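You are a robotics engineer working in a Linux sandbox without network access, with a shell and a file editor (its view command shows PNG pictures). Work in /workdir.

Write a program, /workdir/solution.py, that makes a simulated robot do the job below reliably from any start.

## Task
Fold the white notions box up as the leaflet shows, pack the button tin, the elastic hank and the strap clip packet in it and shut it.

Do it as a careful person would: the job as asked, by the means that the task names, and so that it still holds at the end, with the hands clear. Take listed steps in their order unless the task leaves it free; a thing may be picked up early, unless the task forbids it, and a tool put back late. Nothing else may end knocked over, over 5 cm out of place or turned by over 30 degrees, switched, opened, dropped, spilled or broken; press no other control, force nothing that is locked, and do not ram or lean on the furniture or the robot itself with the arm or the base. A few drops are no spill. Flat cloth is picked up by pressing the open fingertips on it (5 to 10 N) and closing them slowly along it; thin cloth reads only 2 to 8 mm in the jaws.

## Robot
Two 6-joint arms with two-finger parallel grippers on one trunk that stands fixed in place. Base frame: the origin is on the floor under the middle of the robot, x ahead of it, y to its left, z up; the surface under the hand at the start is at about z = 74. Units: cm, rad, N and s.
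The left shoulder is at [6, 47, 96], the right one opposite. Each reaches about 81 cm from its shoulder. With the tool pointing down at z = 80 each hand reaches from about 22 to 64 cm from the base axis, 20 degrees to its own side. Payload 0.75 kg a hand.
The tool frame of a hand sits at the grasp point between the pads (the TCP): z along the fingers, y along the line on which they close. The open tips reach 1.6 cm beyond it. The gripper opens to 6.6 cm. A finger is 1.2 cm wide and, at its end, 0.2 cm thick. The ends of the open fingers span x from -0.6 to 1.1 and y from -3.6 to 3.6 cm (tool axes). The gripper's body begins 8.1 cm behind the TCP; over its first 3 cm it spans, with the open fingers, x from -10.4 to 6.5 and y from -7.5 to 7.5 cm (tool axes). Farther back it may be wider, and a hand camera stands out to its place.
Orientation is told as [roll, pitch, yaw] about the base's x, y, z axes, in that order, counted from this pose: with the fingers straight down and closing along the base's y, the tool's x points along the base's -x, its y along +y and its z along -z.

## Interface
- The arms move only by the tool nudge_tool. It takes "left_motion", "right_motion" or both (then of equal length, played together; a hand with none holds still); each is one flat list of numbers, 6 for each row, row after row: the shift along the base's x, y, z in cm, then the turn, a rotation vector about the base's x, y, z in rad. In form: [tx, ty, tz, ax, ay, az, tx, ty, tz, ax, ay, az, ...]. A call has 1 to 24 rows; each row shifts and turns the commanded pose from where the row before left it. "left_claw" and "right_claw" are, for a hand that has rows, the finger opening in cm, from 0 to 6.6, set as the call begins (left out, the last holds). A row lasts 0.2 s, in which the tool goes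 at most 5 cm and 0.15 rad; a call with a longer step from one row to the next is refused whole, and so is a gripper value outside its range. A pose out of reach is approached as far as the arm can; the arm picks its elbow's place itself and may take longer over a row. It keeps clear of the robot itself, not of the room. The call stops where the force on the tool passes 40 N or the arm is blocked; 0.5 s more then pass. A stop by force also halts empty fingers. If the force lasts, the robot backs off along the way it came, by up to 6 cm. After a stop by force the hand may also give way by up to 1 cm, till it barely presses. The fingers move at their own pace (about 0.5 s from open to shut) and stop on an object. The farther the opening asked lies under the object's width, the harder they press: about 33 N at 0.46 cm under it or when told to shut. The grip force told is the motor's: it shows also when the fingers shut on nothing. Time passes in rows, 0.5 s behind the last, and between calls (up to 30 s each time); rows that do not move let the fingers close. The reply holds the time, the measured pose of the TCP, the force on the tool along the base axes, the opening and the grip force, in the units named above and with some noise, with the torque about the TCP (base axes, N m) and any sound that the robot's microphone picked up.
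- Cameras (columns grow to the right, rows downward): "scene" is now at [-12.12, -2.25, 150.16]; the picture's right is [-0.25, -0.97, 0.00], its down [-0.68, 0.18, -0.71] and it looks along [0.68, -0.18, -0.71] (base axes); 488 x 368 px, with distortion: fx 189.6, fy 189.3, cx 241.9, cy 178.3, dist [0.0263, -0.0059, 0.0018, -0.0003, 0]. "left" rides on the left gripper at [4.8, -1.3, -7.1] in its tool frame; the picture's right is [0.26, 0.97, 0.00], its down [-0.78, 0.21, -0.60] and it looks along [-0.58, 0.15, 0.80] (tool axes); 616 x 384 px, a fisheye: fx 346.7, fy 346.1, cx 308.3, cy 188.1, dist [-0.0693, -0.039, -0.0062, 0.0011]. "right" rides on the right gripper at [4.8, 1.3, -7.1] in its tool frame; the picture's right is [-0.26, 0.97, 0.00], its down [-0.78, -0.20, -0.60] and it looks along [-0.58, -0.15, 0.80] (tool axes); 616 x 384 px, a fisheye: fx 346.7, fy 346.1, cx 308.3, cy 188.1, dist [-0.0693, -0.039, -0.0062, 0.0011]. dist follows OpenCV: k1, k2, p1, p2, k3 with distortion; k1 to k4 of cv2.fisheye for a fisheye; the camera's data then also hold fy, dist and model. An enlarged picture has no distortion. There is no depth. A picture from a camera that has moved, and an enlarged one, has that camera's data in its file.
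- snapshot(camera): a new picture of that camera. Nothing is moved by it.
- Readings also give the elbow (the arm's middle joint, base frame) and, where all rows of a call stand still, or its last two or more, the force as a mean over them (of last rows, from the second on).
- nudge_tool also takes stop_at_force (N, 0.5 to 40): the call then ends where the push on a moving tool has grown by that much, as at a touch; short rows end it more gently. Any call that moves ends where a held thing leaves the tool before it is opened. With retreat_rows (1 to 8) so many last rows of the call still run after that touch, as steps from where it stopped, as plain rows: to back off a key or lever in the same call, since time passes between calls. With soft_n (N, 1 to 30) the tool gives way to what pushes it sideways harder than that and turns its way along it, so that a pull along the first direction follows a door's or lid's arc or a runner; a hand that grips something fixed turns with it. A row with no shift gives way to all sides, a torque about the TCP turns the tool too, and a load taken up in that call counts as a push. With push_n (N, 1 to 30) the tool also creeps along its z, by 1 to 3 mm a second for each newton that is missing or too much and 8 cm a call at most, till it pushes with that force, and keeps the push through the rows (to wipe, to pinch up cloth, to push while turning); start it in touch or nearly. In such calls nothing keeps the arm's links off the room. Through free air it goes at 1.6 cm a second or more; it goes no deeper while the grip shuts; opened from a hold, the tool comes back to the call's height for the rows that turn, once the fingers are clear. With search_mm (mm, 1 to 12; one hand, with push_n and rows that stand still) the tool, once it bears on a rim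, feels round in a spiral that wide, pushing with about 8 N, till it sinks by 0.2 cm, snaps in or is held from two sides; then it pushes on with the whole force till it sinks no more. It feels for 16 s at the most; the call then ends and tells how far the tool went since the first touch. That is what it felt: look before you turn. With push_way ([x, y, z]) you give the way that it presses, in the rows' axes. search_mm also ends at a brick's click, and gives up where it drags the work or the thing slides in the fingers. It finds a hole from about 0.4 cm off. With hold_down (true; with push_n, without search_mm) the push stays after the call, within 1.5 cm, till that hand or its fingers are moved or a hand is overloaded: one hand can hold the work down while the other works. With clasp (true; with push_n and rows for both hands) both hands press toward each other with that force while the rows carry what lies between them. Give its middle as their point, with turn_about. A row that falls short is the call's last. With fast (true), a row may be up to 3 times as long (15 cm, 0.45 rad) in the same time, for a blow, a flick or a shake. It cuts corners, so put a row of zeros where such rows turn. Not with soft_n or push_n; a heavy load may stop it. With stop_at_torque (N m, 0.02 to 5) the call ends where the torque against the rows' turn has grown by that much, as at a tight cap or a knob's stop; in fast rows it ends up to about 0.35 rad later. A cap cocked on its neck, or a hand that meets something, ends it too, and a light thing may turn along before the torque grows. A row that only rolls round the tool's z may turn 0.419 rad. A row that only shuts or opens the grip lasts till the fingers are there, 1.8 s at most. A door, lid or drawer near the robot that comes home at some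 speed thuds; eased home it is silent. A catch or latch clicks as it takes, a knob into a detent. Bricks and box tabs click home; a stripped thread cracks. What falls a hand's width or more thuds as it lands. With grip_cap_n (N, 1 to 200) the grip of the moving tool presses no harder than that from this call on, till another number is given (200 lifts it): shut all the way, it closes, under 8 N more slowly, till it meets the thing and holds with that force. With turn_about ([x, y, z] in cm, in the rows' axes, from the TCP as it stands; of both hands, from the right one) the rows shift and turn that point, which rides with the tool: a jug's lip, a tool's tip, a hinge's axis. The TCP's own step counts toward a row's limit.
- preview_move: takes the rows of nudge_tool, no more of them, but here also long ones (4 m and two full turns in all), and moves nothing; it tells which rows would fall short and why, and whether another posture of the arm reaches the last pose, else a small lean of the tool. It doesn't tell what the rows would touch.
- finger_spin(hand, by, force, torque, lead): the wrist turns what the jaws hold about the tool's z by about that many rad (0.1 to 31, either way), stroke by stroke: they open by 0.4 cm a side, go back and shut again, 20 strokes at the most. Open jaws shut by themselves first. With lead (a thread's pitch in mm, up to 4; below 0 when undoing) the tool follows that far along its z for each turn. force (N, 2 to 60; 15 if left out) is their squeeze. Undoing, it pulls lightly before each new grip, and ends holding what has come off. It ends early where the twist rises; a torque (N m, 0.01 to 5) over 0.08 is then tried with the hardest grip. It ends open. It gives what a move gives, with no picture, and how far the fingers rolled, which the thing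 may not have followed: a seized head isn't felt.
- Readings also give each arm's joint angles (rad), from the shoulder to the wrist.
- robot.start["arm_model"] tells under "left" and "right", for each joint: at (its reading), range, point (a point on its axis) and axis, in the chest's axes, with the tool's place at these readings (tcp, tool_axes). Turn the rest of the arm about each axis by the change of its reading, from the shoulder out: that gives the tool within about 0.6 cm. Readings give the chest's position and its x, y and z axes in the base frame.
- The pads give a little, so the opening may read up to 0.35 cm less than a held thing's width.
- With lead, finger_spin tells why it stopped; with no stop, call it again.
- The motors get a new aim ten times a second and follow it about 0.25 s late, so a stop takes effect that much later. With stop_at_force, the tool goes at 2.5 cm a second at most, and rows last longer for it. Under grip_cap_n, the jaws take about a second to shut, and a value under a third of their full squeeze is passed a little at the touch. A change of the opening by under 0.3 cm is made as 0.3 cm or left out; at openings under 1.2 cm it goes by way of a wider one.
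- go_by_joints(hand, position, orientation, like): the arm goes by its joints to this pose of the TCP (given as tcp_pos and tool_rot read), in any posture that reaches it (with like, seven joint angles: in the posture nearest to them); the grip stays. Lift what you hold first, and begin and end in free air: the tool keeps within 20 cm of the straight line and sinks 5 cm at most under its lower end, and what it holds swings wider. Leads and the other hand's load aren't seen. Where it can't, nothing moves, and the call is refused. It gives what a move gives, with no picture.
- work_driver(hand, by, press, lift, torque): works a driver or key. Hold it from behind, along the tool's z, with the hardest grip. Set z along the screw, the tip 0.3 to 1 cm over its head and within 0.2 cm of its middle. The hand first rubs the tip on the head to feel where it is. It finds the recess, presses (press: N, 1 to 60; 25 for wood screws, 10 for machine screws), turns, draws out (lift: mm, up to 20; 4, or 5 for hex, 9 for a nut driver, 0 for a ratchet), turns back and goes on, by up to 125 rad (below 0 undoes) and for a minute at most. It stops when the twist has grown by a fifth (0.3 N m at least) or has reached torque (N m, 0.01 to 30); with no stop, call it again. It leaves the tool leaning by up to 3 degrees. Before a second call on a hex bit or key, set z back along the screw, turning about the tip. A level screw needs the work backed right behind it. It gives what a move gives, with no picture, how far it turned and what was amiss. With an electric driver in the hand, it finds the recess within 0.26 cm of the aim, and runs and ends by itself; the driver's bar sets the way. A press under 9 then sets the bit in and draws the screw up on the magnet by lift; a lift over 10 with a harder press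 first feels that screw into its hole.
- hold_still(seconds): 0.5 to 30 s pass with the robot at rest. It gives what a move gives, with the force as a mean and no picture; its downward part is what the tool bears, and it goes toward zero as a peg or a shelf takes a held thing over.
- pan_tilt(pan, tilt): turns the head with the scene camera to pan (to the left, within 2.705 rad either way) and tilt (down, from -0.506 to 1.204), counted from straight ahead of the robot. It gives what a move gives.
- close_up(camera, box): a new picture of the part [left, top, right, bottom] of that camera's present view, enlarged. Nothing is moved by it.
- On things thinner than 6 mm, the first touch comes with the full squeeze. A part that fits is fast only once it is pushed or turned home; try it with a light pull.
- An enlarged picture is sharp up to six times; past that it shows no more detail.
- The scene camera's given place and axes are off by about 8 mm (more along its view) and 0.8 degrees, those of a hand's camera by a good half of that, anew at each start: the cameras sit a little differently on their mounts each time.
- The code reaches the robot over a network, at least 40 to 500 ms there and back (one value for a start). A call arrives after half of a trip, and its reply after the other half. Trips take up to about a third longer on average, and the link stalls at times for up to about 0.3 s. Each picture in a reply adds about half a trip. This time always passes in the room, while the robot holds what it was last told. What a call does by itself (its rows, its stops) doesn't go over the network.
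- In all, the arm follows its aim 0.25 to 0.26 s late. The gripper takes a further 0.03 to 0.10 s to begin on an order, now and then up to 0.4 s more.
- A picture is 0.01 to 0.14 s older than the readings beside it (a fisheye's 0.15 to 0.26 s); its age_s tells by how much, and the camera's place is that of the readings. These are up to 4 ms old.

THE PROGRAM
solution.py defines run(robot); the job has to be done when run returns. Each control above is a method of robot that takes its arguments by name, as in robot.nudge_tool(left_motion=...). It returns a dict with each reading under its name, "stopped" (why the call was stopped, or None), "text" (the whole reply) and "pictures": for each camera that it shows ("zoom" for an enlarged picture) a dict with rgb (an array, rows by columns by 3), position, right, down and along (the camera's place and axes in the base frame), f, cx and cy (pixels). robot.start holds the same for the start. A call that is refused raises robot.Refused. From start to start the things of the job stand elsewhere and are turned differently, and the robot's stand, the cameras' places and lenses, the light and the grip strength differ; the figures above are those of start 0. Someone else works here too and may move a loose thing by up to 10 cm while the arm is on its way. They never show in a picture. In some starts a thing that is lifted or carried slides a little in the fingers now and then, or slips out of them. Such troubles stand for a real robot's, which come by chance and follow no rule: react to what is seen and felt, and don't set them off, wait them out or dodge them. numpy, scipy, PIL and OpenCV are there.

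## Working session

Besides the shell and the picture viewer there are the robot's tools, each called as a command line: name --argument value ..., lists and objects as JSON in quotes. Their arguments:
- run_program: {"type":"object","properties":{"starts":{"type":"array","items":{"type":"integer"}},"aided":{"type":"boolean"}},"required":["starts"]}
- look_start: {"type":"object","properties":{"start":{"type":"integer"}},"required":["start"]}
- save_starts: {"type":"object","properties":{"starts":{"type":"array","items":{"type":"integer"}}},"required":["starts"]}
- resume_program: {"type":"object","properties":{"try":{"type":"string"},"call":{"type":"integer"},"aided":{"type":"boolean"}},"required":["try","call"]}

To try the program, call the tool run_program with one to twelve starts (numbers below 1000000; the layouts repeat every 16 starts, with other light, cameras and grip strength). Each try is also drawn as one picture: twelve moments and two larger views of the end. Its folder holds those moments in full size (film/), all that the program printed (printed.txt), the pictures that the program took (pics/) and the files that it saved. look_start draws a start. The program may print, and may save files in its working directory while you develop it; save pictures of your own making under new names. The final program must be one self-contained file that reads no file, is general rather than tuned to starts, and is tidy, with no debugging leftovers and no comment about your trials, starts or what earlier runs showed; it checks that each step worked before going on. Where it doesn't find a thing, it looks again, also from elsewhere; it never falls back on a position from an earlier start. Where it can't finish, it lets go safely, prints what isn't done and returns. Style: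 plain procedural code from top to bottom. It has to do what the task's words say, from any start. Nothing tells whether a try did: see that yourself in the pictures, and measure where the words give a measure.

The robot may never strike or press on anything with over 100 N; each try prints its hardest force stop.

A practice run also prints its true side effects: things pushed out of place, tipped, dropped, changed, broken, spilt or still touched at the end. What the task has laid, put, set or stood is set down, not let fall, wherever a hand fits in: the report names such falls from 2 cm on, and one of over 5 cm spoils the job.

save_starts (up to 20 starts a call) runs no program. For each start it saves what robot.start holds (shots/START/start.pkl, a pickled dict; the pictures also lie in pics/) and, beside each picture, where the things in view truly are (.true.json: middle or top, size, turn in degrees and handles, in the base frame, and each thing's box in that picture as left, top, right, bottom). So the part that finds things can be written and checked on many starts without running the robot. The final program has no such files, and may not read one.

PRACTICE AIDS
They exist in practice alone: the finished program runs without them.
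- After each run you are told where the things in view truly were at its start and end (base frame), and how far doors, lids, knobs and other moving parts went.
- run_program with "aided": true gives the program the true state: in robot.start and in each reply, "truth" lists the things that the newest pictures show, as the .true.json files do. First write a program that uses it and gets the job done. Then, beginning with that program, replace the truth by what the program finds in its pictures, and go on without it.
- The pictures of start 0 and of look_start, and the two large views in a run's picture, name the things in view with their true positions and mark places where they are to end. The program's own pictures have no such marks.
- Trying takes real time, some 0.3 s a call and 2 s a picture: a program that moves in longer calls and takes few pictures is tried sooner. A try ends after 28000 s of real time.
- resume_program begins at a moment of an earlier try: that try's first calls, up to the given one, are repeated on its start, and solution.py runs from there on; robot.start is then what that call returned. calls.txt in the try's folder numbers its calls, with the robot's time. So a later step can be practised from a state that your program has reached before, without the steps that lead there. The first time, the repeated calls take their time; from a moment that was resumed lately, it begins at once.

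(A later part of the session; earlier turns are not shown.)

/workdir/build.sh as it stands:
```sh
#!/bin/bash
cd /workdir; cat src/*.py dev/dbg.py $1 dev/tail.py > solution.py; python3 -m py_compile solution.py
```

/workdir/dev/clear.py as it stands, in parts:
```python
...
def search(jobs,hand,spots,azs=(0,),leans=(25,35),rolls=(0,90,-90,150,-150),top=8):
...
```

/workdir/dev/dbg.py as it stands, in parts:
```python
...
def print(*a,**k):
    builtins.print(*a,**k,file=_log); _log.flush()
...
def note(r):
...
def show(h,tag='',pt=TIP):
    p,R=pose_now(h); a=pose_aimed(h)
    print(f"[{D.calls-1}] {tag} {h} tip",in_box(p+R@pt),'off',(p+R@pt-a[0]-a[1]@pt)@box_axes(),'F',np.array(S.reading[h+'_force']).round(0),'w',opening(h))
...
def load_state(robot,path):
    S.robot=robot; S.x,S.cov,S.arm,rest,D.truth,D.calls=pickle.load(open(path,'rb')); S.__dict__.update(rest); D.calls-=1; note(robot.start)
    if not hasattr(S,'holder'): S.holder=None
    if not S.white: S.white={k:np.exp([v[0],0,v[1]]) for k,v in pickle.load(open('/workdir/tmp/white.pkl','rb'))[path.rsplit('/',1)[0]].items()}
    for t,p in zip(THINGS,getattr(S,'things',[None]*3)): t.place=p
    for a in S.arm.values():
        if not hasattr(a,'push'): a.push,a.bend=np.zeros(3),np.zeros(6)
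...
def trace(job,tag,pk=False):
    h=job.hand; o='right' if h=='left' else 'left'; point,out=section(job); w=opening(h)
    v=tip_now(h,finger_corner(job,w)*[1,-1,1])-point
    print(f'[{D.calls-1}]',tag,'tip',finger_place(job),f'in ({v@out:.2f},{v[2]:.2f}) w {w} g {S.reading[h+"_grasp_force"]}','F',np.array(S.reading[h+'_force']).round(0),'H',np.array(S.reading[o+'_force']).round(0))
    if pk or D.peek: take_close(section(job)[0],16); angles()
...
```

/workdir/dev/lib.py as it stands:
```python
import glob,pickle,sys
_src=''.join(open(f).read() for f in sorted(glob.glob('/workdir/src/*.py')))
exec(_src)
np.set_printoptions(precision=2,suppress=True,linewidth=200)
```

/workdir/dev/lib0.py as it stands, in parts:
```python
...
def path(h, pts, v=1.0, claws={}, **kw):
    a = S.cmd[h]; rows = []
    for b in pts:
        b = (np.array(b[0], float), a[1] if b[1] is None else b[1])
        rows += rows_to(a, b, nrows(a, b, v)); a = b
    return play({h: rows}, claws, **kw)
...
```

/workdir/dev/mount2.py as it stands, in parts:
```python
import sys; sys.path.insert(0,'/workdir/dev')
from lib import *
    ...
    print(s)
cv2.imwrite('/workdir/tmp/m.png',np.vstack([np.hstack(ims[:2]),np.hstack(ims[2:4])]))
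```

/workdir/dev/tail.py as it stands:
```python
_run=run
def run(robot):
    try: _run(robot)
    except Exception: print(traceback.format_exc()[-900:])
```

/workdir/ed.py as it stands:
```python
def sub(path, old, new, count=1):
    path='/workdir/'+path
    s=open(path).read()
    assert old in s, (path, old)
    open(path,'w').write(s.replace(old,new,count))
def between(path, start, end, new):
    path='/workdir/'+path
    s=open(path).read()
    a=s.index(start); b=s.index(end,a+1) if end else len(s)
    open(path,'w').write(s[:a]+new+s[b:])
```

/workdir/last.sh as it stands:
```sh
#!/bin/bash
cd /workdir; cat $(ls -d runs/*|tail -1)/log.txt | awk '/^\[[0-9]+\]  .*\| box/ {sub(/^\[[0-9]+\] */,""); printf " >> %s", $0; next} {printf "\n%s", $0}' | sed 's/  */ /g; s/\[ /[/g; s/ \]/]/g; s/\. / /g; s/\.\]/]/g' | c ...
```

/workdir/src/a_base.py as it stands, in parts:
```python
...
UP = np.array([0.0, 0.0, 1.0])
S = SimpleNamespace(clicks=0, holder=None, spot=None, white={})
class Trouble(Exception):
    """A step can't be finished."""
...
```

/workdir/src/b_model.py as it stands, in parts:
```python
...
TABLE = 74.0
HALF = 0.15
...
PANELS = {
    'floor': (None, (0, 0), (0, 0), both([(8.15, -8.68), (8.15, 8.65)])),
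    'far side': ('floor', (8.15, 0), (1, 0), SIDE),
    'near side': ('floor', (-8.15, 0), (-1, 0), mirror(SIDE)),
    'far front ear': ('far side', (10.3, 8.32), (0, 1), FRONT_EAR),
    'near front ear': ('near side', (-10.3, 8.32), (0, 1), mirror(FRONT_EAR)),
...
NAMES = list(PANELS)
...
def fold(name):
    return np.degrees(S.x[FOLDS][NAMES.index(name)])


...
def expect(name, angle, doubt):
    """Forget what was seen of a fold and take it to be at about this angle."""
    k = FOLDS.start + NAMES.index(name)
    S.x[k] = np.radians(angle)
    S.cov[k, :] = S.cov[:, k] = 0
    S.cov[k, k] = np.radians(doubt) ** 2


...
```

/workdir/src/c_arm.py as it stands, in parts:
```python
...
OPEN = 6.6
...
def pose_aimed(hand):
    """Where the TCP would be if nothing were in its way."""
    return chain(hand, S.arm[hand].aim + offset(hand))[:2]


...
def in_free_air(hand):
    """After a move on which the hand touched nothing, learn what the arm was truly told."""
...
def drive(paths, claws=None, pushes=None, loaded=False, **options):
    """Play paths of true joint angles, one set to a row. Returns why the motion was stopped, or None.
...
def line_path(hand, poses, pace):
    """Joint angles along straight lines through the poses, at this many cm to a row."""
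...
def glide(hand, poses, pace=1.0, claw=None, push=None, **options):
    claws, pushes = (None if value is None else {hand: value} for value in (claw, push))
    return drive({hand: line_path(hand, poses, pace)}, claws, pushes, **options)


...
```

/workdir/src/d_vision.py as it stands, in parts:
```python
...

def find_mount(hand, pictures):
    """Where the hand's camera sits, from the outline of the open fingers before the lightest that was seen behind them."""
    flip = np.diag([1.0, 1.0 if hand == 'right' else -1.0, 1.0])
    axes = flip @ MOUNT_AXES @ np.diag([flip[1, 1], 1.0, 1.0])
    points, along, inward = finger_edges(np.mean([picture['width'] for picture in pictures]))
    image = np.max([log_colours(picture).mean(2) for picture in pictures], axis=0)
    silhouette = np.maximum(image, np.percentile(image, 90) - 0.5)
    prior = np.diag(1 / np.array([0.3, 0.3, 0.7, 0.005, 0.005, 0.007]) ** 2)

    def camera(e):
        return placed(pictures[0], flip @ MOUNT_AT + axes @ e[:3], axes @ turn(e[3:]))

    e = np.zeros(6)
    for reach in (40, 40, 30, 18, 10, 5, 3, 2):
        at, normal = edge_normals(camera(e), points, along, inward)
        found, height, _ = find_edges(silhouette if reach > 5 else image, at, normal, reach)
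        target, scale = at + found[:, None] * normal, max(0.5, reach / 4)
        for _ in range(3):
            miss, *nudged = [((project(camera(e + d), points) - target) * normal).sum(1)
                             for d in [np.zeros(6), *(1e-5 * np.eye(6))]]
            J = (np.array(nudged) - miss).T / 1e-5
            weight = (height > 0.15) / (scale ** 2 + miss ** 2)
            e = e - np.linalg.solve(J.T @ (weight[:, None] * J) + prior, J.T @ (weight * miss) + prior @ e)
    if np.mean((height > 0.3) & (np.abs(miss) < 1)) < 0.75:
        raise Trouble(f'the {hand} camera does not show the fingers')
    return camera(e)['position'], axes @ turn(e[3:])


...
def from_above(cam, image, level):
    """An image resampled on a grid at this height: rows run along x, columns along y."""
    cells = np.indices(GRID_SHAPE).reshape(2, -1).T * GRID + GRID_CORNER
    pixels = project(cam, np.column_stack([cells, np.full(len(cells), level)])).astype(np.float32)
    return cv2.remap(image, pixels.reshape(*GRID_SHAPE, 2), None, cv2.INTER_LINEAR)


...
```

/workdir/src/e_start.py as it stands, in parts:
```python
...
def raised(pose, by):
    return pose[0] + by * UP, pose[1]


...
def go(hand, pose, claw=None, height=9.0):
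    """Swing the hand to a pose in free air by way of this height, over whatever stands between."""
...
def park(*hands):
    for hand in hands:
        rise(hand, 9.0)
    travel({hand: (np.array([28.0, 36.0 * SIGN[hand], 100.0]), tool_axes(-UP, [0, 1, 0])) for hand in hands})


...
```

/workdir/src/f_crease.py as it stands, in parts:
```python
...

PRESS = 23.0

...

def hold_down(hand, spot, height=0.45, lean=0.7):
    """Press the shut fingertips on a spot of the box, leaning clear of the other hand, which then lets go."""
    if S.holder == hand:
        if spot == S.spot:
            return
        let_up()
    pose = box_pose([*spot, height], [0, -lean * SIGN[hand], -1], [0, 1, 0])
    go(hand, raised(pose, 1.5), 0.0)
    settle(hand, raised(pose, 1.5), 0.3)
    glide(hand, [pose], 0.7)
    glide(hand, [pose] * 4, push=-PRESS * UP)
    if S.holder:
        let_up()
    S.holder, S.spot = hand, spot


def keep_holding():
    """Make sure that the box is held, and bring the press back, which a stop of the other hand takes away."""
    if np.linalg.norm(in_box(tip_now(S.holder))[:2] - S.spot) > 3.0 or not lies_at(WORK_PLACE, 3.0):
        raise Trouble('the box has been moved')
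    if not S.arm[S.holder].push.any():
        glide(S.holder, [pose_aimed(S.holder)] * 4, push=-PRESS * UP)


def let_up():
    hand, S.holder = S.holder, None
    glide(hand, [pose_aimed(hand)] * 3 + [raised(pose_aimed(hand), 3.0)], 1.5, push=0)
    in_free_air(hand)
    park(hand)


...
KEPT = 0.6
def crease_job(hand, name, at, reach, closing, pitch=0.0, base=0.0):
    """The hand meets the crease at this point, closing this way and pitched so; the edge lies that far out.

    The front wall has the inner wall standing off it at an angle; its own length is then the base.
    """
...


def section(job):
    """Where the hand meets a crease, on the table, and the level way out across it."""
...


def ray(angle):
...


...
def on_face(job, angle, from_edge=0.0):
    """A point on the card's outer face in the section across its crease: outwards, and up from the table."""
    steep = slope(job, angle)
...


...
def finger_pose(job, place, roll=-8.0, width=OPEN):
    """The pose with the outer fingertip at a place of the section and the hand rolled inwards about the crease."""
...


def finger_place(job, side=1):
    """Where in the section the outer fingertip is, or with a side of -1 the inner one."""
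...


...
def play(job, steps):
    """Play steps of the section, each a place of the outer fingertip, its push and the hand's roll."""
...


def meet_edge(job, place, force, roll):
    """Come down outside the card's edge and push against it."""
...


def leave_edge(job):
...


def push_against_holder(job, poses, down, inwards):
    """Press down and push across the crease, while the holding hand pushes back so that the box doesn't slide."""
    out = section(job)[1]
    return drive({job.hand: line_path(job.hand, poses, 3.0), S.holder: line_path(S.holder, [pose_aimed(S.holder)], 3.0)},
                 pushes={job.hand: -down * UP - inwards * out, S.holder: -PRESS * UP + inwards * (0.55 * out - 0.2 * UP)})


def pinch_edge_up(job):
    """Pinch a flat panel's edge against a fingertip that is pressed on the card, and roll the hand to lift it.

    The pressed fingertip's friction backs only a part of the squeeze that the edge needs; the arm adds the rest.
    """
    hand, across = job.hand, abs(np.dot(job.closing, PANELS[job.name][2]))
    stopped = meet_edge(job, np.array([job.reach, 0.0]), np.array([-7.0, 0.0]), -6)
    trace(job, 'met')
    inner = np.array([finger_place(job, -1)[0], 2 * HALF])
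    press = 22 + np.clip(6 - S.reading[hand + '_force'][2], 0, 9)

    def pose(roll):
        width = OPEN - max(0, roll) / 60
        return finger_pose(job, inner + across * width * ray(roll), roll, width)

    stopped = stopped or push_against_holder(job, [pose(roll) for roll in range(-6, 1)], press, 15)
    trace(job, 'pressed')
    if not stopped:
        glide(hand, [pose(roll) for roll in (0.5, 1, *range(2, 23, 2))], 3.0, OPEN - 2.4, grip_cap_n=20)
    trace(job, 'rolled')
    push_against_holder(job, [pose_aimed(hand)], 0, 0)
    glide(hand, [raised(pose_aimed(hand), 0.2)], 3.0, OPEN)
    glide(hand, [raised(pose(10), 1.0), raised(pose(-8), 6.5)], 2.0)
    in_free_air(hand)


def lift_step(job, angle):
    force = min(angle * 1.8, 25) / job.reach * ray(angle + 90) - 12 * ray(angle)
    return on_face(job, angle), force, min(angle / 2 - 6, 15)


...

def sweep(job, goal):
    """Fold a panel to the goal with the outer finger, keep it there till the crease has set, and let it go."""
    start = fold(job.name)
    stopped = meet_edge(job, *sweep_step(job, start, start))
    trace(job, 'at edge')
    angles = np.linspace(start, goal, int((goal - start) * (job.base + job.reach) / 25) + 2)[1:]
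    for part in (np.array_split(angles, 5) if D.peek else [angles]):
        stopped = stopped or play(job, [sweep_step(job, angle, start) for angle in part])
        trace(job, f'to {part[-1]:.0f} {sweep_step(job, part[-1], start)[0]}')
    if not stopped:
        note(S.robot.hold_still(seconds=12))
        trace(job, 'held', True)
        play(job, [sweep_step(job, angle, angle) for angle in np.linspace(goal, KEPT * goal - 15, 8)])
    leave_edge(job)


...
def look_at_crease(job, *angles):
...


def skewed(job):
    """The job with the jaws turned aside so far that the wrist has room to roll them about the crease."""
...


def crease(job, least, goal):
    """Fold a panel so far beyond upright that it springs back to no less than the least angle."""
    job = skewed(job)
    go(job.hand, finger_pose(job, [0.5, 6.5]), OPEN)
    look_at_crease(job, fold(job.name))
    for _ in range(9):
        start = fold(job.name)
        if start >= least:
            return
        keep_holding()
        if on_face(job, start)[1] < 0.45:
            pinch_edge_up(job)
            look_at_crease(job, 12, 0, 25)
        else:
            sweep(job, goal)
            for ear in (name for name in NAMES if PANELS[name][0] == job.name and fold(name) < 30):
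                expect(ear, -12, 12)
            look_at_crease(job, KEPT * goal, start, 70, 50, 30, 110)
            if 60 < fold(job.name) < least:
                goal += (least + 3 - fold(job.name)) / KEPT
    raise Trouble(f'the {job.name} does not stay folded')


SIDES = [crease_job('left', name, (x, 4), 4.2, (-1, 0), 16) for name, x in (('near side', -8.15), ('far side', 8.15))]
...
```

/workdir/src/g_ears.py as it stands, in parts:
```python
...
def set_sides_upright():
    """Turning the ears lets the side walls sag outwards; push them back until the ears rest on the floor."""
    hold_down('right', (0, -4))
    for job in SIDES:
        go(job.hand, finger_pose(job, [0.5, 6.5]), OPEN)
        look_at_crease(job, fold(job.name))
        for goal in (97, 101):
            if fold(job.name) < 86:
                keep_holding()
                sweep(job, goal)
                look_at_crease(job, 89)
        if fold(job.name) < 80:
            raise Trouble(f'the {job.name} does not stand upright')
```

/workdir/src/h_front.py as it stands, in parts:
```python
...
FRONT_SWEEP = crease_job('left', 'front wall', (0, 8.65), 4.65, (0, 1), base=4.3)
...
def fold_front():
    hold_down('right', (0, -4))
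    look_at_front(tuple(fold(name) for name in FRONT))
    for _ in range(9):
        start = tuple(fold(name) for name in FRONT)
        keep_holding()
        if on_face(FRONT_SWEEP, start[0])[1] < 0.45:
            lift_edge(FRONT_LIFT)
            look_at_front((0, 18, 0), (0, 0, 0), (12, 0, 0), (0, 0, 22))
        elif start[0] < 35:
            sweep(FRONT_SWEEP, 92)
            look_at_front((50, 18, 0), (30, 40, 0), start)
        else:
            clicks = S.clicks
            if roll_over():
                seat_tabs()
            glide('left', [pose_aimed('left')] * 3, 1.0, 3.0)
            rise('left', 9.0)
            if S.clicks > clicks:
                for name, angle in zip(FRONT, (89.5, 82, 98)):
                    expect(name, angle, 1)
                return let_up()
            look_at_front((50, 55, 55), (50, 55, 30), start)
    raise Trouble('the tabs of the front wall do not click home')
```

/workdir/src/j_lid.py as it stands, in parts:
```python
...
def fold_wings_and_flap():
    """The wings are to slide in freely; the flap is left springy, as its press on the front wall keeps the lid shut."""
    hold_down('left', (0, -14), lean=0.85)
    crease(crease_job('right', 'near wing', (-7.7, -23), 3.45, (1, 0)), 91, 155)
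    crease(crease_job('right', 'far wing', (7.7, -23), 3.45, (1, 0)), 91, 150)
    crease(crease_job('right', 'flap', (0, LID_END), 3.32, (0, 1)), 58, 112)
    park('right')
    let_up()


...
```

```bash
cd /workdir; ./last.sh 170
```

```text
[44] holder right tip [-0.01 -4.16 0.27] off [-0.01 -0.16 -0.18] F [1 1 21] w 0.0
## near side [-1 0]
[48] fit left share 1.00 n 159 sur 1.4 place [38.04 3.76] -2.2 >> true | box [38.0, 3.1] -3 
[50] met tip [4.83 -0.01] in (-1.72,0.68) w 6.59 g 0.0 F [-15 15 19] H [1 3 21]
[51] pressed tip [4.38 0.08] in (-1.95,0.22) w 6.33 g 0.1 F [-16 7 20] H [12 6 23]
[52] rolled tip [3.66 2.04] in (-0.99,0.33) w 4.96 g 14.8 F [-20 10 24] H [11 5 22]
[57] fit left share 1.00 n 158 sur 1.3 place [38.21 3.7] -2.3 NS=7 >> true NS=7 | box [38.0, 3.0] -3 
[57] holder right tip [-0.26 -4.29 0.26] off [-0.09 -0.21 -0.19] F [-3 -2 15] w 0.0
## far side [-1 0]
[62] fit left share 1.00 n 184 sur 1.0 place [38.08 3.57] -2.8 NS=7 >> true NS=7 | box [38.0, 3.0] -3 
[66] met tip [4.22 0] in (-2.34,0.68) w 6.59 g 0.0 F [20 -11 -2] H [-1 -2 15]
[67] pressed tip [4.19 0.11] in (-2.40,0.18) w 6.59 g 0.3 F [30 -14 21] H [-9 -2 26]
[68] rolled tip [1.27 1.47] in (-2.42,0.16) w 3.92 g 0.1 F [9 1 34] H [-8 -2 26]
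[73] fit left share 1.00 n 186 sur 1.0 place [37.66 3.52] -2.4 NS=8 >> true NS=7 | box [37.9, 3.0] -2 
[82] holder left tip [0.16 -13.95 0.24] off [0.16 0.05 -0.21] F [1 -4 19] w 0.0
## near wing [1 0]
[86] fit right share 0.99 n 94 sur 0.5 place [37.82 3.52] -1.8 NS=8 >> true NS=7 | box [37.9, 3.1] -2 
[88] met tip [3.92 0.03] in (-2.63,0.70) w 6.59 g 1.0 F [-16 -9 16] H [3 -5 20]
[89] pressed tip [3.58 0.12] in (-2.78,0.24) w 6.36 g 0.1 F [-17 -5 18] H [13 -10 22]
[90] rolled tip [0.69 1.63] in (-3.08,0.31) w 4.0 g 0.0 F [-11 -2 11] H [7 -2 24]
[95] fit right share 1.00 n 95 sur 0.4 place [37.73 3.62] -1.3 NS=8 nwing=5 >> true NS=7 nwing=5 | box [37.7, 3.2] -2 
[95] holder left tip [-0.25 -13.94 0.25] off [0.09 0.16 -0.19] F [-2 4 18] w 0.0
## far wing [1 0]
[100] fit right share 1.00 n 119 sur 0.9 place [37.66 3.62] -1.2 NS=7 fwing=4 nwing=5 >> true NS=7 nwing=5 | box [37.7, 3.2] -2 
[102] met tip [3.43 0.06] in (-3.11,0.79) w 6.59 g 1.2 F [14 4 -2] H [-2 4 19]
[103] pressed tip [3.44 0.18] in (-3.15,0.34) w 6.59 g 0.6 F [26 6 24] H [-4 -1 28]
[104] rolled tip [1.28 1.7] in (-2.21,0.38) w 3.74 g 0.1 F [18 5 24] H [-6 -1 25]
[109] fit right share 1.00 n 119 sur 1.0 place [37.86 3.56] -3.1 NS=7 fwing=12 nwing=5 >> true NS=7 fwing=13 nwing=5 | box [38.0, 3.2] -4 
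```

```bash
cd /workdir; cat > dev/sides.py <<'EOF'
import sys,glob,re
for d in sorted(glob.glob(f'/workdir/runs/{sys.argv[1]}_*'),key=lambda s:int(s.split('start')[1])):
    on=False;out=[];prev=None
    for l in open(d+'/log.txt'):
        if l.startswith('=== '): on='fold_sides' in l; out+=['|'] if on else []
        if on and ' true' in l and '| box' in l:
            g=lambda k:(re.search(' '+k+r'=(-?\d+)',l) or [0,0])[1]
            out.append(f"{g('NS')}/{g('FS')}")
        if on and 'STOP' in l: out.append('!'+l.split()[4])
    print(d.split('_')[-1],' '.join(out))
EOF
python3 dev/sides.py 076; echo; python3 dev/sides.py 087 | cut -c1-230
```

```text
start2 | 0/0 0/0 0/0 0/0 0/0 0/0 0/0 0/0 6/0 85/0 85/0 | 85/0 88/0 88/0 88/0 88/0 88/0 88/0 88/0 88/0 88/0 88/0 88/0 88/0 | 88/0 88/0 88/0 88/0 88/0 88/0 88/10 87/86
start3 | 0/0 0/0 0/0 0/0 13/0 87/0 87/0 87/0 87/2 87/13 87/89
start4 | 0/0 14/0 87/0 87/0 87/14 87/87 87/87
start5 | 0/0 0/0 0/0 0/0 0/0 0/0 0/0 0/0 0/0 0/0 0/0 | 0/0 0/0 0/0 0/0 0/0 0/0 13/0 85/0 94/0 94/0 94/0 94/0 94/0 94/0 94/0 94/0 94/0 94/0 94/0 94/0 94/0 | 94/0 94/0 94/0 94/0 94/0 94/0 94/0 94/0 94/0 94/0 94/0
start6 | 0/0 12/0 85/0 93/0 93/0 93/0 93/0 93/7 93/87
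start7 | 0/0 14/0 87/0 87/0 87/0 87/0 87/0 87/2 87/13 87/87
start8 | 0/0 12/0 85/0 92/0 92/0 92/12 92/88
start9 | 0/0 0/0 0/0 0/0 0/0 13/0 87/0 87/0 87/12 87/88
start11 | 0/0 12/0 85/0 91/0 91/0 91/6 91/85
start12 | 0/0 12/0 86/0 86/0 86/6 86/86
start13 | 0/0 15/0 86/0 93/0 93/0 93/0 93/0 93/0 93/0 93/0 93/0 93/0 93/0 93/0 93/0 93/0 93/0 | 93/0 93/0 93/0 93/0 93/0 93/0 93/0 93/0 93/0 93/0 93/0 93/0 | 93/0 93/0 93/0 93/0 93/0 93/0 93/0 93/5 93/16 93/86
start14 | 0/0 4/0 14/0 86/0 91/0 91/0 !3 91/0 91/15 91/88

start5 | 0/0 11/0 83/0 94/0 94/0 94/0 !5 94/0 94/12 94/86 94/86 94/86 94/86 | 94/86 94/86
start13 | 0/0 13/0 87/0 87/0 !5 87/0 !5 87/0 !5 87/0 !5 87/0 !5 87/0 !5 87/0 !5 87/0 !7 87/0 !5 87/0 87/0 | 87/0 87/0 87/4 !10 87/6 87/13 87/87
start15 | 0/0 0/0 0/0 0/0 0/0 15/0 85/0 94/0 94/0 !5 94/0 94/12 94/86
start16 | 0/0 3/0 10/0 82/0 82/0 95/0 95/0 !5 95/0 !5 95/0 !5 95/0 !5 95/0 !5 95/0 !5 95/0 !5 95/0 !5 95/0 !5 95/0 95/0 | 95/0 95/0 95/0 !5 95/0 !5 95/0 !5 95/0 !7 95/0 !5 95/0 !5 95/0 95/8 95/88 95/88 | 95/88 95/88
start17 | 0/0 9/0 80/0 95/0 95/0 95/0 95/0 95/9 95/85
start19 | 0/0 0/0 0/0 0/0 0/0 16/0 86/0 94/0 94/0 94/0 94/12 94/85
start20 | 0/0 16/0 86/0 92/0 92/0 !5 92/0 92/12 92/88
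start22 | 0/0 9/0 83/0 83/0 83/0 83/0 83/0 83/4 83/9 83/86
start24 | 0/0 !7 0/0 !3 0/0 !7 0/0 !7 0/0 !5 0/0 !3 0/0 !7 0/0 !3 0/0 !7 0/0 0/0 | 0/0 !7 0/0 !7 0/0 !7 0/0 !7 0/0 !7 0/0 !7 0/0 !2 0/0 !7 0/0 !3 0/0 0/0 | 0/0 !7 0/0 !7 0/0 !7 0/0 !2 0/0 !7 0/0 !7 0/0 !7 0/0 !7 0/0 !2 0/0
start25 | 0/0 0/0 0/0 0/0 0/0 0/0 !9 8/0 !11 15/0 86/0 86/0 !5 86/0 !5 86/0 86/12 86/87
start26 | 0/0 9/0 79/0 79/0 96/0 96/0 96/0 96/0 96/0 !1 96/13 96/87
start30 | 0/0 8/0 9/0 82/0 95/0 95/0 !5 95/0 !5 95/0 !5 95/0 !5 95/0 !5 95/0 !1 95/12 95/88
```

```bash
cd /workdir; cat > dev/e207.py <<'EOF'
def tilt_step(job, angle, N=8):
    return on_face(job, angle), min(angle,20)/job.reach * ray(angle + 90) - N * ray(angle), -6
def tilt(k):
    target, other = SIDES[k], SIDES[1-k]
    hold_down('right', (target.at[0]*1.25, -3)); show('right','holder')
    job = crease_job('left', other.name, target.at, 20.5, (-1, 0), 16)
    go(job.hand, finger_pose(other, [0.5, 6.5]), OPEN)
    look_at_crease(other, fold(other.name))
    keep_holding()
    start=np.degrees((on_face(other, fold(other.name))[1])/20.5)
    stopped = meet_edge(job, *tilt_step(job, start)); trace(job,'met',True)
    for part in ([0.2,0.5,1,2,3,4.5,6],np.arange(8,21,2),np.arange(22,37,2)):
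        play(job,[tilt_step(job,start+a) for a in part]); trace(job,f'to {part[-1]} {on_face(job,start+part[-1])}',True)
    note(S.robot.hold_still(seconds=3))
    play(job,[tilt_step(job,a,4) for a in np.arange(36,10,-3)]); trace(job,'down',True)
    leave_edge(job)
    hold_down('right',(0,-4))
    go(job.hand, finger_pose(target, [0.5, 6.5]), OPEN)
    look_at_crease(target, 15,0,25)
def run(robot):
    load_state(robot,'/workdir/runs/087_start16/fold_sides_39.pkl')
    tilt(0); tilt(1)
EOF
./build.sh dev/e207.py
```

```text
(no output)
```

resume_program --try "087_start16" --call 39 --aided true

```text
start 16: the program ran to its end; ended at 158 s after 72 calls; force stops 0; side effects: notions box is still touched; picture: runs/090_start16/film.png
truly, at the start (base frame, cm): white notions box middle [39.9, 5.2, 74.1], turned 168.0 degrees; button tin middle [29.4, 29.4, 75.0], turned -63.0 degrees; white notions box inside top [39.8, 5.1, 74.3], turned 168.0 degrees; elastic hank middle [39.1, 30.6, 74.9], turned -125.0 degrees; strap clip packet middle [38.7, -38.5, 75.0], turned -89.0 degrees; white notions box inner wall middle [43.2, 20.6, 74.1], turned to 0.0 degrees (shut 90.0, open 0.0); white notions box wall top middle [42.7, 18.2, 74.1], turned to -0.0 degrees (shut 90.0, open 0.0); white notions box right front ear middle [32.1, 18.2, 74.1], turned to -0.0 degrees (shut 90.0, open 0.0); white notions box front wall middle [42.2, 15.8, 74.1], turned to -0.0 degrees (shut 90.0, open 0.0); white notions box left front ear middle [52.3, 13.8, 74.1], turned to -0.0 degrees (shut 90.0, open 0.0); white notions box lid middle [35.4, -15.4, 74.1], turned to 0.0 degrees (shut 90.0, open 0.0); white notions box back wall middle [37.5,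 -5.4, 74.1], turned to -0.0 degrees (shut 90.0, open 0.0); white notions box right lid wing middle [26.2, -13.7, 74.1], turned to 0.0 degrees (shut 90.0, open 0.0); white notions box right back ear middle [27.5, -3.1, 74.1], turned to 0.0 degrees (shut 90.0, open 0.0); white notions box right side middle [29.8, 7.4, 74.1], turned to 0.0 degrees (shut 90.0, open 0.0); white notions box left lid wing middle [44.4, -17.7, 74.1], turned to 0.0 degrees (shut 90.0, open 0.0)
truly, at the end (base frame, cm): white notions box middle [38.0, 3.2, 74.1], turned 178.0 degrees; button tin middle [29.4, 29.4, 75.0], turned -63.0 degrees; white notions box inside top [38.0, 3.0, 74.3], turned 178.0 degrees; elastic hank middle [39.1, 30.6, 74.9], turned -125.0 degrees; strap clip packet middle [38.7, -38.5, 75.0], turned -89.0 degrees; white notions box back wall middle [37.6, -7.6, 74.1], turned to 0.2 degrees (shut 90.0, open 0.0); white notions box left side middle [48.3, 2.8, 74.6], turned to 11.4 degrees (shut 90.0, open 0.0); white notions box left front ear middle [48.6, 13.9, 74.6], turned to 0.1 degrees (shut 90.0, open 0.0); white notions box right side middle [27.7, 3.5, 74.6], turned to 12.5 degrees (shut 90.0, open 0.0); white notions box left back ear middle [47.9, -7.9, 74.6], turned to 0.8 degrees (shut 90.0, open 0.0); white notions box front wall middle [38.4, 14.0, 74.2], turned to 0.9 degrees (shut 90.0, open 0.0); white notions box right back ear middle [27.4, -7.2, 74.6], turned to 0.7 degrees (shut 90.0, open 0.0); white notions box wall top middle [38.5, 16.5, 74.2], turned to 0.4 degrees (shut 90.0, open 0.0); white notions box inner wall middle [38.5, 19.0, 74.3], turned to -0.0 degrees (shut 90.0, open 0.0); white notions box lid middle [37.3, -17.9, 74.2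], turned to -0.2 degrees (shut 90.0, open 0.0); white notions box right front ear middle [28.1, 14.6, 74.6], turned to 0.1 degrees (shut 90.0, open 0.0)
truly, parts that move: white notions box inner wall turns from 90 (shut) to 0 (open) degrees: 0 at the start, 0 to 0 on the way, -0 at the end; white notions box wall top turns from 90 (shut) to 0 (open) degrees: -0 at the start, -0 to 0.4 on the way, 0.4 at the end; white notions box right front ear turns from 90 (shut) to 0 (open) degrees: -0 at the start, -0 to 0.1 on the way, 0.1 at the end; white notions box front wall turns from 90 (shut) to 0 (open) degrees: -0 at the start, -0 to 1.6 on the way, 0.9 at the end; white notions box left front ear turns from 90 (shut) to 0 (open) degrees: -0 at the start, -0 to 0.1 on the way, 0.1 at the end; white notions box lid turns from 90 (shut) to 0 (open) degrees: 0 at the start, -0.2 to 0 on the way, -0.2 at the end; white notions box back wall turns from 90 (shut) to 0 (open) degrees: -0 at the start, -0.1 to 10.1 on the way, 0.2 at the end; white notions box right lid wing turns from 90 (shut) to 0 (open) degrees: 0 at the start, 0 to 2.6 on the way, 1.3 at the end
```

```bash
cd /workdir; ./last.sh 200
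```

```text
[43] holder right tip [-10.05 -3.06 0.29] off [0.13 -0.06 -0.16] F [1 3 18] w 0.0
[47] fit left share 1.00 n 167 sur 0.9 place [38.08 3.64] -2.7 >> true | box [38.0, 3.1] -3 
[51] met tip [20.45 0.06] in (13.90,0.76) w 6.59 g 0.3 F [20 -11 -3] H [0 2 20] >> | box [38.0, 3.1] -2 
[53] to 6 [20.4 2.18] tip [20.28 2.03] in (13.74,2.78) w 6.59 g 0.0 F [20 -11 -6] H [2 2 21] >> NS=5 BW=2 | box [37.9, 3.2] -2 5
[55] to 20 [19.3 7.06] tip [19.17 6.91] in (12.62,7.63) w 6.59 g 0.4 F [18 -9 -3] H [2 3 21] >> FS=3 NS=19 BW=5 | box [37.4, 3.2] -2 19
[57] to 36 [16.65 12.11] tip [16.68 11.71] in (10.13,12.46) w 6.59 g 0.0 F [17 -9 -2] H [3 2 21] >> FS=4 NS=33 BW=10 nwing=2 | box [36.5, 3.3] -2 34
[60] down tip [19.07 4.16] in (12.53,4.93) w 6.59 g 0.0 F [-11 10 2] H [2 4 20] >> NS=3 | box [37.9, 3.2] -2 3
[74] fit left share 0.99 n 157 sur 2.4 place [38.01 3.82] -1.3 NS=7 >> true NS=8 | box [37.9, 3.2] -2 
[81] holder right tip [10.08 -3.01 0.26] off [-0.11 -0.01 -0.19] F [1 2 20] w 0.0
[86] fit left share 1.00 n 157 sur 1.7 place [37.94 3.82] -1.3 FS=-2 NS=7 >> true NS=8 | box [37.9, 3.2] -2 
[88] met tip [20.42 0.42] in (13.87,1.16) w 6.59 g 0.5 F [-12 9 7] H [3 3 21] >> NS=8 | box [37.9, 3.2] -2 
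[90] to 6 [20.35 2.67] tip [20.21 2.4] in (13.66,3.14) w 6.59 g 0.0 F [-6 1 -7] H [2 2 22] >> FS=4 NS=17 | box [37.9, 3.2] -2 4
[92] to 20 [19.13 7.52] tip [18.93 7.23] in (12.38,7.95) w 6.59 g 0.1 F [-6 0 -7] H [2 2 21] >> FS=16 NS=22 BW=5 | box [38.2, 3.2] -2 17
[94] to 36 [16.36 12.5] tip [16.16 12.19] in (9.61,12.93) w 6.59 g 0.1 F [-4 -2 -5] H [2 3 20] >> FS=32 NS=22 BW=10 fwing=2 | box [39.2, 3.2] -2 33
[97] down tip [19.86 4.25] in (13.31,4.94) w 6.59 g 0.1 F [-2 0 5] H [2 3 23] >> FS=9 NS=16 FW=2 BW=2 fwing=2 | box [38.0, 3.2] -2 9
[111] fit left share 0.99 n 184 sur 1.7 place [38 3.72] -2.0 FS=11 NS=10 >> true FS=11 NS=12 fwing=2? | box [38.0, 3.2] -2 
```

```bash
cd /workdir; cat > dev/edge.py <<'EOF'
import sys; sys.path.insert(0,'/workdir/dev')
from lib import *
ims=[]
for k in range(16):
    st=pickle.load(open(f'/workdir/shots/{k}/start.pkl','rb'))
    cam=st['pictures']['scene']
    im=from_above(cam,cam['rgb'],TABLE)[10:130,50:210][::-1,::-1,::-1]
    im=cv2.resize(im,None,fx=2,fy=2)
    def px(x,y): return (int((39.75-y)*4),int((69.75-x)*4))
    for x,c in ((25.65,(0,0,255)),(29.85,(255,0,0)),(50.35,(0,0,255))): cv2.line(im,px(x,-10),px(x,17),c,1)
    cv2.putText(im,str(k),(4,16),0,0.6,(0,255,255),2)
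    ims.append(im)
cv2.imwrite('/workdir/tmp/m.png',np.vstack([np.hstack(ims[i:i+4]) for i in range(0,16,4)]))
EOF
python3 dev/edge.py
```

```text
(no output)
```

View /workdir/tmp/m.png

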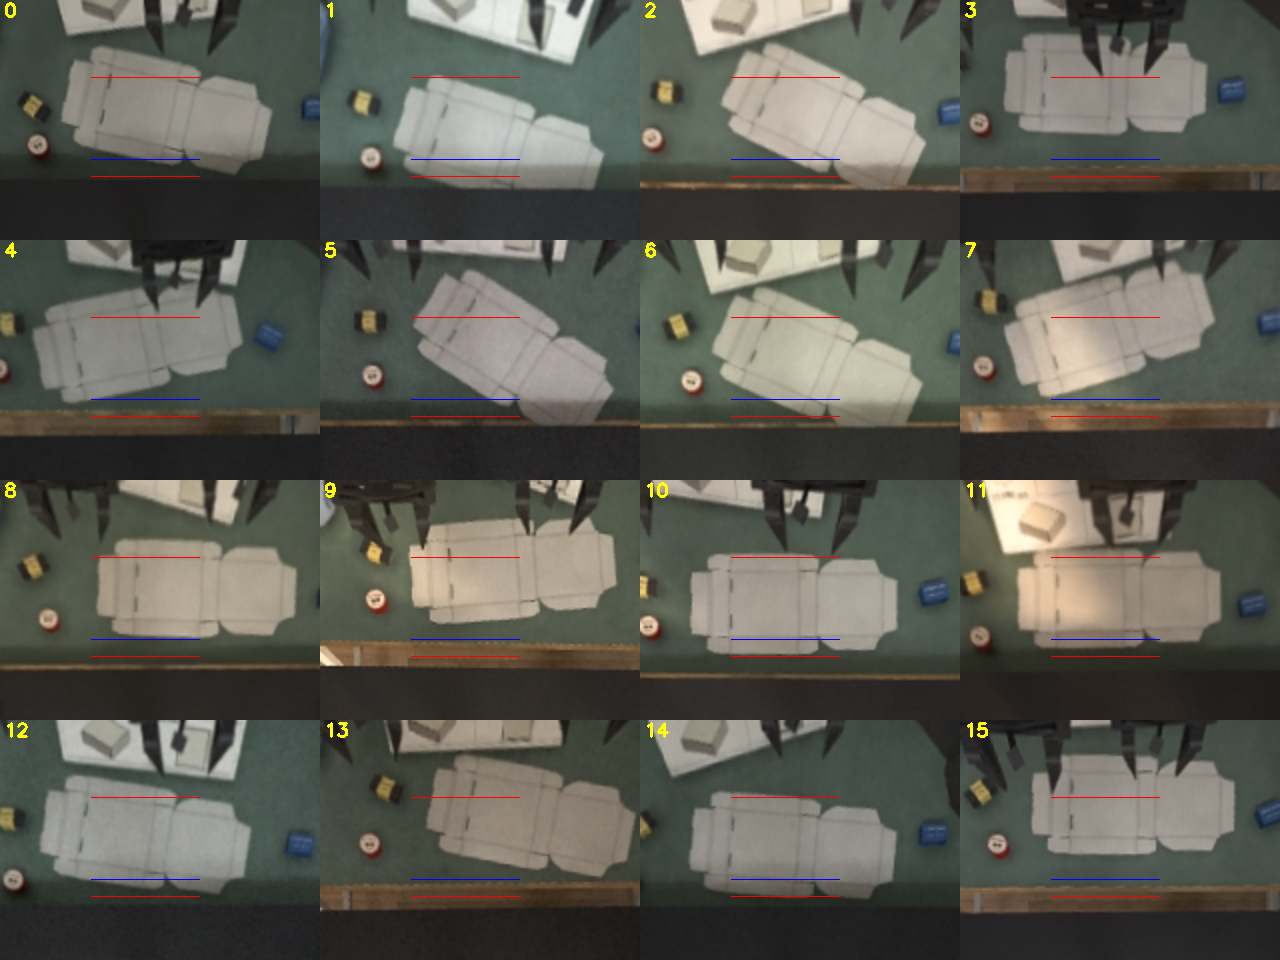

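```bash
cd /workdir; grep -h "STOP" runs/087_*/log.txt | grep -v fold_sides | grep -v meet_edge | cut -c1-200 | sort | uniq -c | sort -rn | head -20
cat > tmp/edit.py <<'EOF'
from ed import *
sub('src/f_crease.py',"PRESS = 23.0","PRESS = 27.0")
sub('src/f_crease.py',"""    glide(hand, [pose] * 4, push=-PRESS * UP)
    if S.holder:
        let_up()
    S.holder, S.spot = hand, spot
""","""    press_down(hand)
    if S.holder:
        let_up()
    S.holder, S.spot = hand, spot
""")
sub('src/f_crease.py',"def hold_down(",'''def press_down(hand):
    """Press where the hand stands, and correct the press by what the motors feel."""
    if not glide(hand, [pose_aimed(hand)] * 4, push=-20 * UP):
        missing = np.clip(PRESS - S.reading[hand + '_force'][2], -5, 14)
        glide(hand, [pose_aimed(hand)] * 3, push=-(20 + missing) * UP)


def hold_down(''')
sub('src/f_crease.py',"        glide(S.holder, [pose_aimed(S.holder)] * 4, push=-PRESS * UP)","        press_down(S.holder)")
between('src/f_crease.py',"def push_against_holder(","def lift_step(",'''def push_against_holder(job, poses, down, inwards):
    """Press down and push across the crease, while the holding hand pushes back so that the box doesn't slide."""
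    out = section(job)[1]
    return drive({job.hand: line_path(job.hand, poses, 3.0), S.holder: line_path(S.holder, [pose_aimed(S.holder)], 3.0)},
                 pushes={job.hand: -down * UP - inwards * out, S.holder: S.arm[S.holder].push * UP + 0.55 * inwards * out})


def pinch_edge_up(job, effort):
    """Pinch a flat panel's edge against a fingertip that is pressed on the card, and roll the hand to lift it.

    The pressed fingertip's friction backs only a part of the squeeze that the edge needs; the arm adds the rest.
    Tells whether the arm was overloaded.
    """
    hand, across = job.hand, abs(np.dot(job.closing, PANELS[job.name][2]))
    stopped = meet_edge(job, np.array([job.reach, 0.0]), np.array([-7.0 * effort, 0.0]), -6)
    trace(job, 'met')
    inner = np.array([finger_place(job, -1)[0], 2 * HALF])
    press = 22 + np.clip(6 - S.reading[hand + '_force'][2], 0, 9)

    def pose(roll):
        width = OPEN - max(0, roll) / 60
        return finger_pose(job, inner + across * width * ray(roll), roll, width)

    stopped = stopped or push_against_holder(job, [pose(roll) for roll in range(-6, 1)], effort * press, effort * 15)
    trace(job, 'pressed')
    stopped = stopped or glide(hand, [pose(roll) for roll in (0.5, 1, *range(2, 23, 2))], 3.0, OPEN - 2.4, grip_cap_n=20)
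    trace(job, 'rolled')
    push_against_holder(job, [pose_aimed(hand)], 0, 0)
    glide(hand, [raised(pose_aimed(hand), 0.2)], 3.0, OPEN)
    glide(hand, [raised(pose(10), 1.0), raised(pose(-8), 6.5)], 2.0)
    in_free_air(hand)
    return bool(stopped)


''')
sub('src/f_crease.py','''def sweep(job, goal):
    """Fold a panel to the goal with the outer finger, keep it there till the crease has set, and let it go."""
    start = fold(job.name)
''','''def sweep(job, start, goal):
    """Fold a panel to the goal with the outer finger, keep it there till the crease has set, and let it go."""
''')
between('src/f_crease.py',"def crease(job",None,'''def approach(job):
    go(job.hand, finger_pose(job, [0.5, 6.5]), OPEN)
    look_at_crease(job, fold(job.name))


def crease(job, least, goal):
    """Fold a panel so far beyond upright that it springs back to no less than the least angle."""
    job, effort = skewed(job), 1.0
    approach(job)
    for _ in range(10):
        start = fold(job.name)
        if start >= least:
            return
        keep_holding()
        if on_face(job, start)[1] < 0.45:
            effort = 0.87 * effort if pinch_edge_up(job, effort) else min(1.1, 1.05 * effort)
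            look_at_crease(job, 12, 0, 25)
        else:
            sweep(job, start, goal)
            for ear in (name for name in NAMES if PANELS[name][0] == job.name and fold(name) < 30):
                expect(ear, -12, 12)
            look_at_crease(job, KEPT * goal, start, 70, 50, 30, 110)
            if 60 < fold(job.name) < least:
                goal += (least + 3 - fold(job.name)) / KEPT
    raise Trouble(f'the {job.name} does not stay folded')


NEAR_SIDE = crease_job('left', 'near side', (-8.15, 4), 4.2, (-1, 0), 16)
FAR_SIDE = crease_job('left', 'far side', (8.15, 4), 4.2, (-1, 0), 16)
WHOLE_BLANK = crease_job('left', 'near side', (8.15, 4), 20.5, (-1, 0), 16)


def tilt_blank():
    """Start the far side's crease with little force: press that side down and lift the blank by its near edge."""
    hold_down('right', (10.2, -3))
    approach(NEAR_SIDE)
    keep_holding()
    sweep(WHOLE_BLANK, np.degrees(on_face(NEAR_SIDE, fold('near side'))[1] / WHOLE_BLANK.reach), 45)
    let_up()
    expect('near side', fold('near side'), 6)
    go('left', finger_pose(FAR_SIDE, [0.5, 6.5]), OPEN)
    look_at_crease(FAR_SIDE, 18, 0, 30)


def fold_sides():
    for _ in range(3):
        if fold('far side') < 7 and fold('near side') < 30:
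            tilt_blank()
    hold_down('right', (0, -4))
    crease(NEAR_SIDE, 86, 148)
    crease(FAR_SIDE, 86, 157)


''')
sub('src/g_ears.py','''    for job in SIDES:
        go(job.hand, finger_pose(job, [0.5, 6.5]), OPEN)
        look_at_crease(job, fold(job.name))
''','''    for job in (NEAR_SIDE, FAR_SIDE):
        approach(job)
''')
sub('src/g_ears.py',"sweep(job, goal)","sweep(job, fold(job.name), goal)")
sub('src/h_front.py',"sweep(FRONT_SWEEP, 92)","sweep(FRONT_SWEEP, start[0], 92)")
sub('src/j_lid.py','''    hold_down('left', (0, -14), lean=0.85)
    crease(crease_job('right', 'near wing', (-7.7, -23), 3.45, (1, 0)), 91, 155)
    crease(crease_job('right', 'far wing', (7.7, -23), 3.45, (1, 0)), 91, 150)
''','''    hold_down('left', (0, -16.5), lean=0.85)
    crease(crease_job('right', 'near wing', (-7.7, -24), 3.45, (1, 0)), 91, 155)
    crease(crease_job('right', 'far wing', (7.7, -24), 3.45, (1, 0)), 91, 150)
    park('right')
    hold_down('left', (0, -14), lean=0.85)
''')
EOF
PYTHONPATH=. python3 tmp/edit.py; grep -n "SIDES\|PRESS" src/*.py
cat > dev/e208.py <<'EOF'
def run(robot):
    load_state(robot,'/workdir/runs/087_start16/fold_sides_39.pkl')
    fold_sides()
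    park('left'); let_up()
    fold_wings_and_flap()
EOF
./build.sh dev/e208.py
```

```text
      6    STOP stopped in row 3 (left hand): the held thing left the tool; the commanded pose is now the measured o @ fold_front:1399 roll_over:1360
      2    STOP stopped in row 24 (right hand): the held thing left the tool; the commanded pose is now the measured @ fold_ears:1303 fold_ear:1291 turn_ear:1268
      1    STOP stopped in row 8 (left hand): the force on the tool passed its limit at 40 N (the readings are from  @ fold_wings_and_flap:1660 crease:1226 sweep:1180
      1    STOP stopped in row 6 (right hand): the held thing left the tool; the commanded pose is now the measured  @ slide_box:959 clear_the_way:1625 carry:1583
      1    STOP stopped in row 5 (right hand): the force on the tool passed its limit at 40 N (the readings are from @ fold_wings_and_flap:1660 crease:1223 pinch_edge_up:1132 push_against_holder:1113
      1    STOP stopped in row 4 (right hand): the force on the tool passed its limit at 44 N (the readings are from @ fold_wings_and_flap:1661 crease:1223 pinch_edge_up:1132 push_against_holder:1113
      1    STOP stopped in row 20 (right hand): the force on the tool passed its limit at 40 N (the readings are fro @ fold_wings_and_flap:1660 crease:1226 sweep:1180
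      1    STOP stopped in row 17 (right hand): the force on the tool passed its limit at 40 N (the readings are fro @ fold_wings_and_flap:1660 crease:1226 sweep:1180
      1    STOP stopped in row 12 (right hand): the force on the tool passed its limit at 40 N (the readings are fro @ fold_wings_and_flap:1660 crease:1223 pinch_edge_up:1135
src/f_crease.py:3:PRESS = 27.0
src/f_crease.py:16:        missing = np.clip(PRESS - S.reading[hand + '_force'][2], -5, 14)
```

resume_program --try "087_start16" --call 39 --aided true

```text
start 16: the program ran to its end; ended at 388 s after 171 calls; force stops 0; side effects: none; picture: runs/091_start16/film.png
truly, at the start (base frame, cm): white notions box middle [39.9, 5.2, 74.1], turned 168.0 degrees; button tin middle [29.4, 29.4, 75.0], turned -63.0 degrees; white notions box inside top [39.8, 5.1, 74.3], turned 168.0 degrees; elastic hank middle [39.1, 30.6, 74.9], turned -125.0 degrees; strap clip packet middle [38.7, -38.5, 75.0], turned -89.0 degrees; white notions box inner wall middle [43.2, 20.6, 74.1], turned to 0.0 degrees (shut 90.0, open 0.0); white notions box wall top middle [42.7, 18.2, 74.1], turned to -0.0 degrees (shut 90.0, open 0.0); white notions box right front ear middle [32.1, 18.2, 74.1], turned to -0.0 degrees (shut 90.0, open 0.0); white notions box front wall middle [42.2, 15.8, 74.1], turned to -0.0 degrees (shut 90.0, open 0.0); white notions box left front ear middle [52.3, 13.8, 74.1], turned to -0.0 degrees (shut 90.0, open 0.0); white notions box lid middle [35.4, -15.4, 74.1], turned to 0.0 degrees (shut 90.0, open 0.0); white notions box back wall middle [37.5, -5.4, 74.1], turned to -0.0 degrees (shut 90.0, open 0.0); white notions box right lid wing middle [26.2,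 -13.7, 74.1], turned to 0.0 degrees (shut 90.0, open 0.0); white notions box right back ear middle [27.5, -3.1, 74.1], turned to 0.0 degrees (shut 90.0, open 0.0); white notions box right side middle [29.8, 7.4, 74.1], turned to 0.0 degrees (shut 90.0, open 0.0); white notions box left lid wing middle [44.4, -17.7, 74.1], turned to 0.0 degrees (shut 90.0, open 0.0)
truly, at the end (base frame, cm): white notions box middle [37.8, 3.3, 74.2], turned 177.0 degrees; button tin middle [29.4, 29.4, 75.0], turned -63.0 degrees; white notions box inside top [37.8, 3.1, 74.3], turned 177.0 degrees; elastic hank middle [39.1, 30.6, 74.9], turned -125.0 degrees; strap clip packet middle [38.7, -38.5, 75.0], turned -89.0 degrees; white notions box lid flap middle [36.3, -26.3, 75.8], turned to 77.6 degrees (shut 90.0, open 0.0); white notions box right lid wing middle [29.2, -17.7, 75.8], turned to 96.9 degrees (shut 90.0, open 0.0); white notions box right front ear middle [29.5, 14.7, 76.3], turned to -12.9 degrees (shut 90.0, open 0.0); white notions box inner wall middle [38.6, 19.0, 74.2], turned to -0.0 degrees (shut 90.0, open 0.0); white notions box lid middle [36.7, -17.8, 74.1], turned to 0.0 degrees (shut 90.0, open 0.0); white notions box wall top middle [38.5, 16.6, 74.2], turned to 0.3 degrees (shut 90.0, open 0.0); white notions box left lid wing middle [44.1, -18.5, 75.8], turned to 103.1 degrees (shut 90.0, open 0.0); white notions box front wall middle [38.3, 14.1, 74.2], turned to -0.0 degrees (shut 90.0, open 0.0); white notions box left front ear middle [47.1, 13.8, 76.3], turned to -10.0 degrees (shut 90.0, open 0.0); white notions box right back ear middle [28.5, -7.0, 76.3], turned to -12.9 degrees (shut 90.0, open 0.0); white notions box right side middle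 [29.5, 3.7, 76.3], turned to 87.0 degrees (shut 90.0, open 0.0)
truly, parts that move: white notions box inner wall turns from 90 (shut) to 0 (open) degrees: 0 at the start, 0 to 0 on the way, -0 at the end; white notions box wall top turns from 90 (shut) to 0 (open) degrees: -0 at the start, -0 to 0.4 on the way, 0.3 at the end; white notions box right front ear turns from 90 (shut) to 0 (open) degrees: -0 at the start, -28.2 to 0.1 on the way, -12.9 at the end; white notions box front wall turns from 90 (shut) to 0 (open) degrees: -0 at the start, -0 to 1.5 on the way, -0 at the end; white notions box left front ear turns from 90 (shut) to 0 (open) degrees: -0 at the start, -25.1 to 0.1 on the way, -10 at the end; white notions box lid turns from 90 (shut) to 0 (open) degrees: 0 at the start, -0.3 to 0.3 on the way, 0 at the end; white notions box back wall turns from 90 (shut) to 0 (open) degrees: -0 at the start, -0.3 to 7.6 on the way, -0 at the end; white notions box right lid wing turns from 90 (shut) to 0 (open) degrees: 0 at the start, 0 to 162.2 on the way, 96.9 at the end
```

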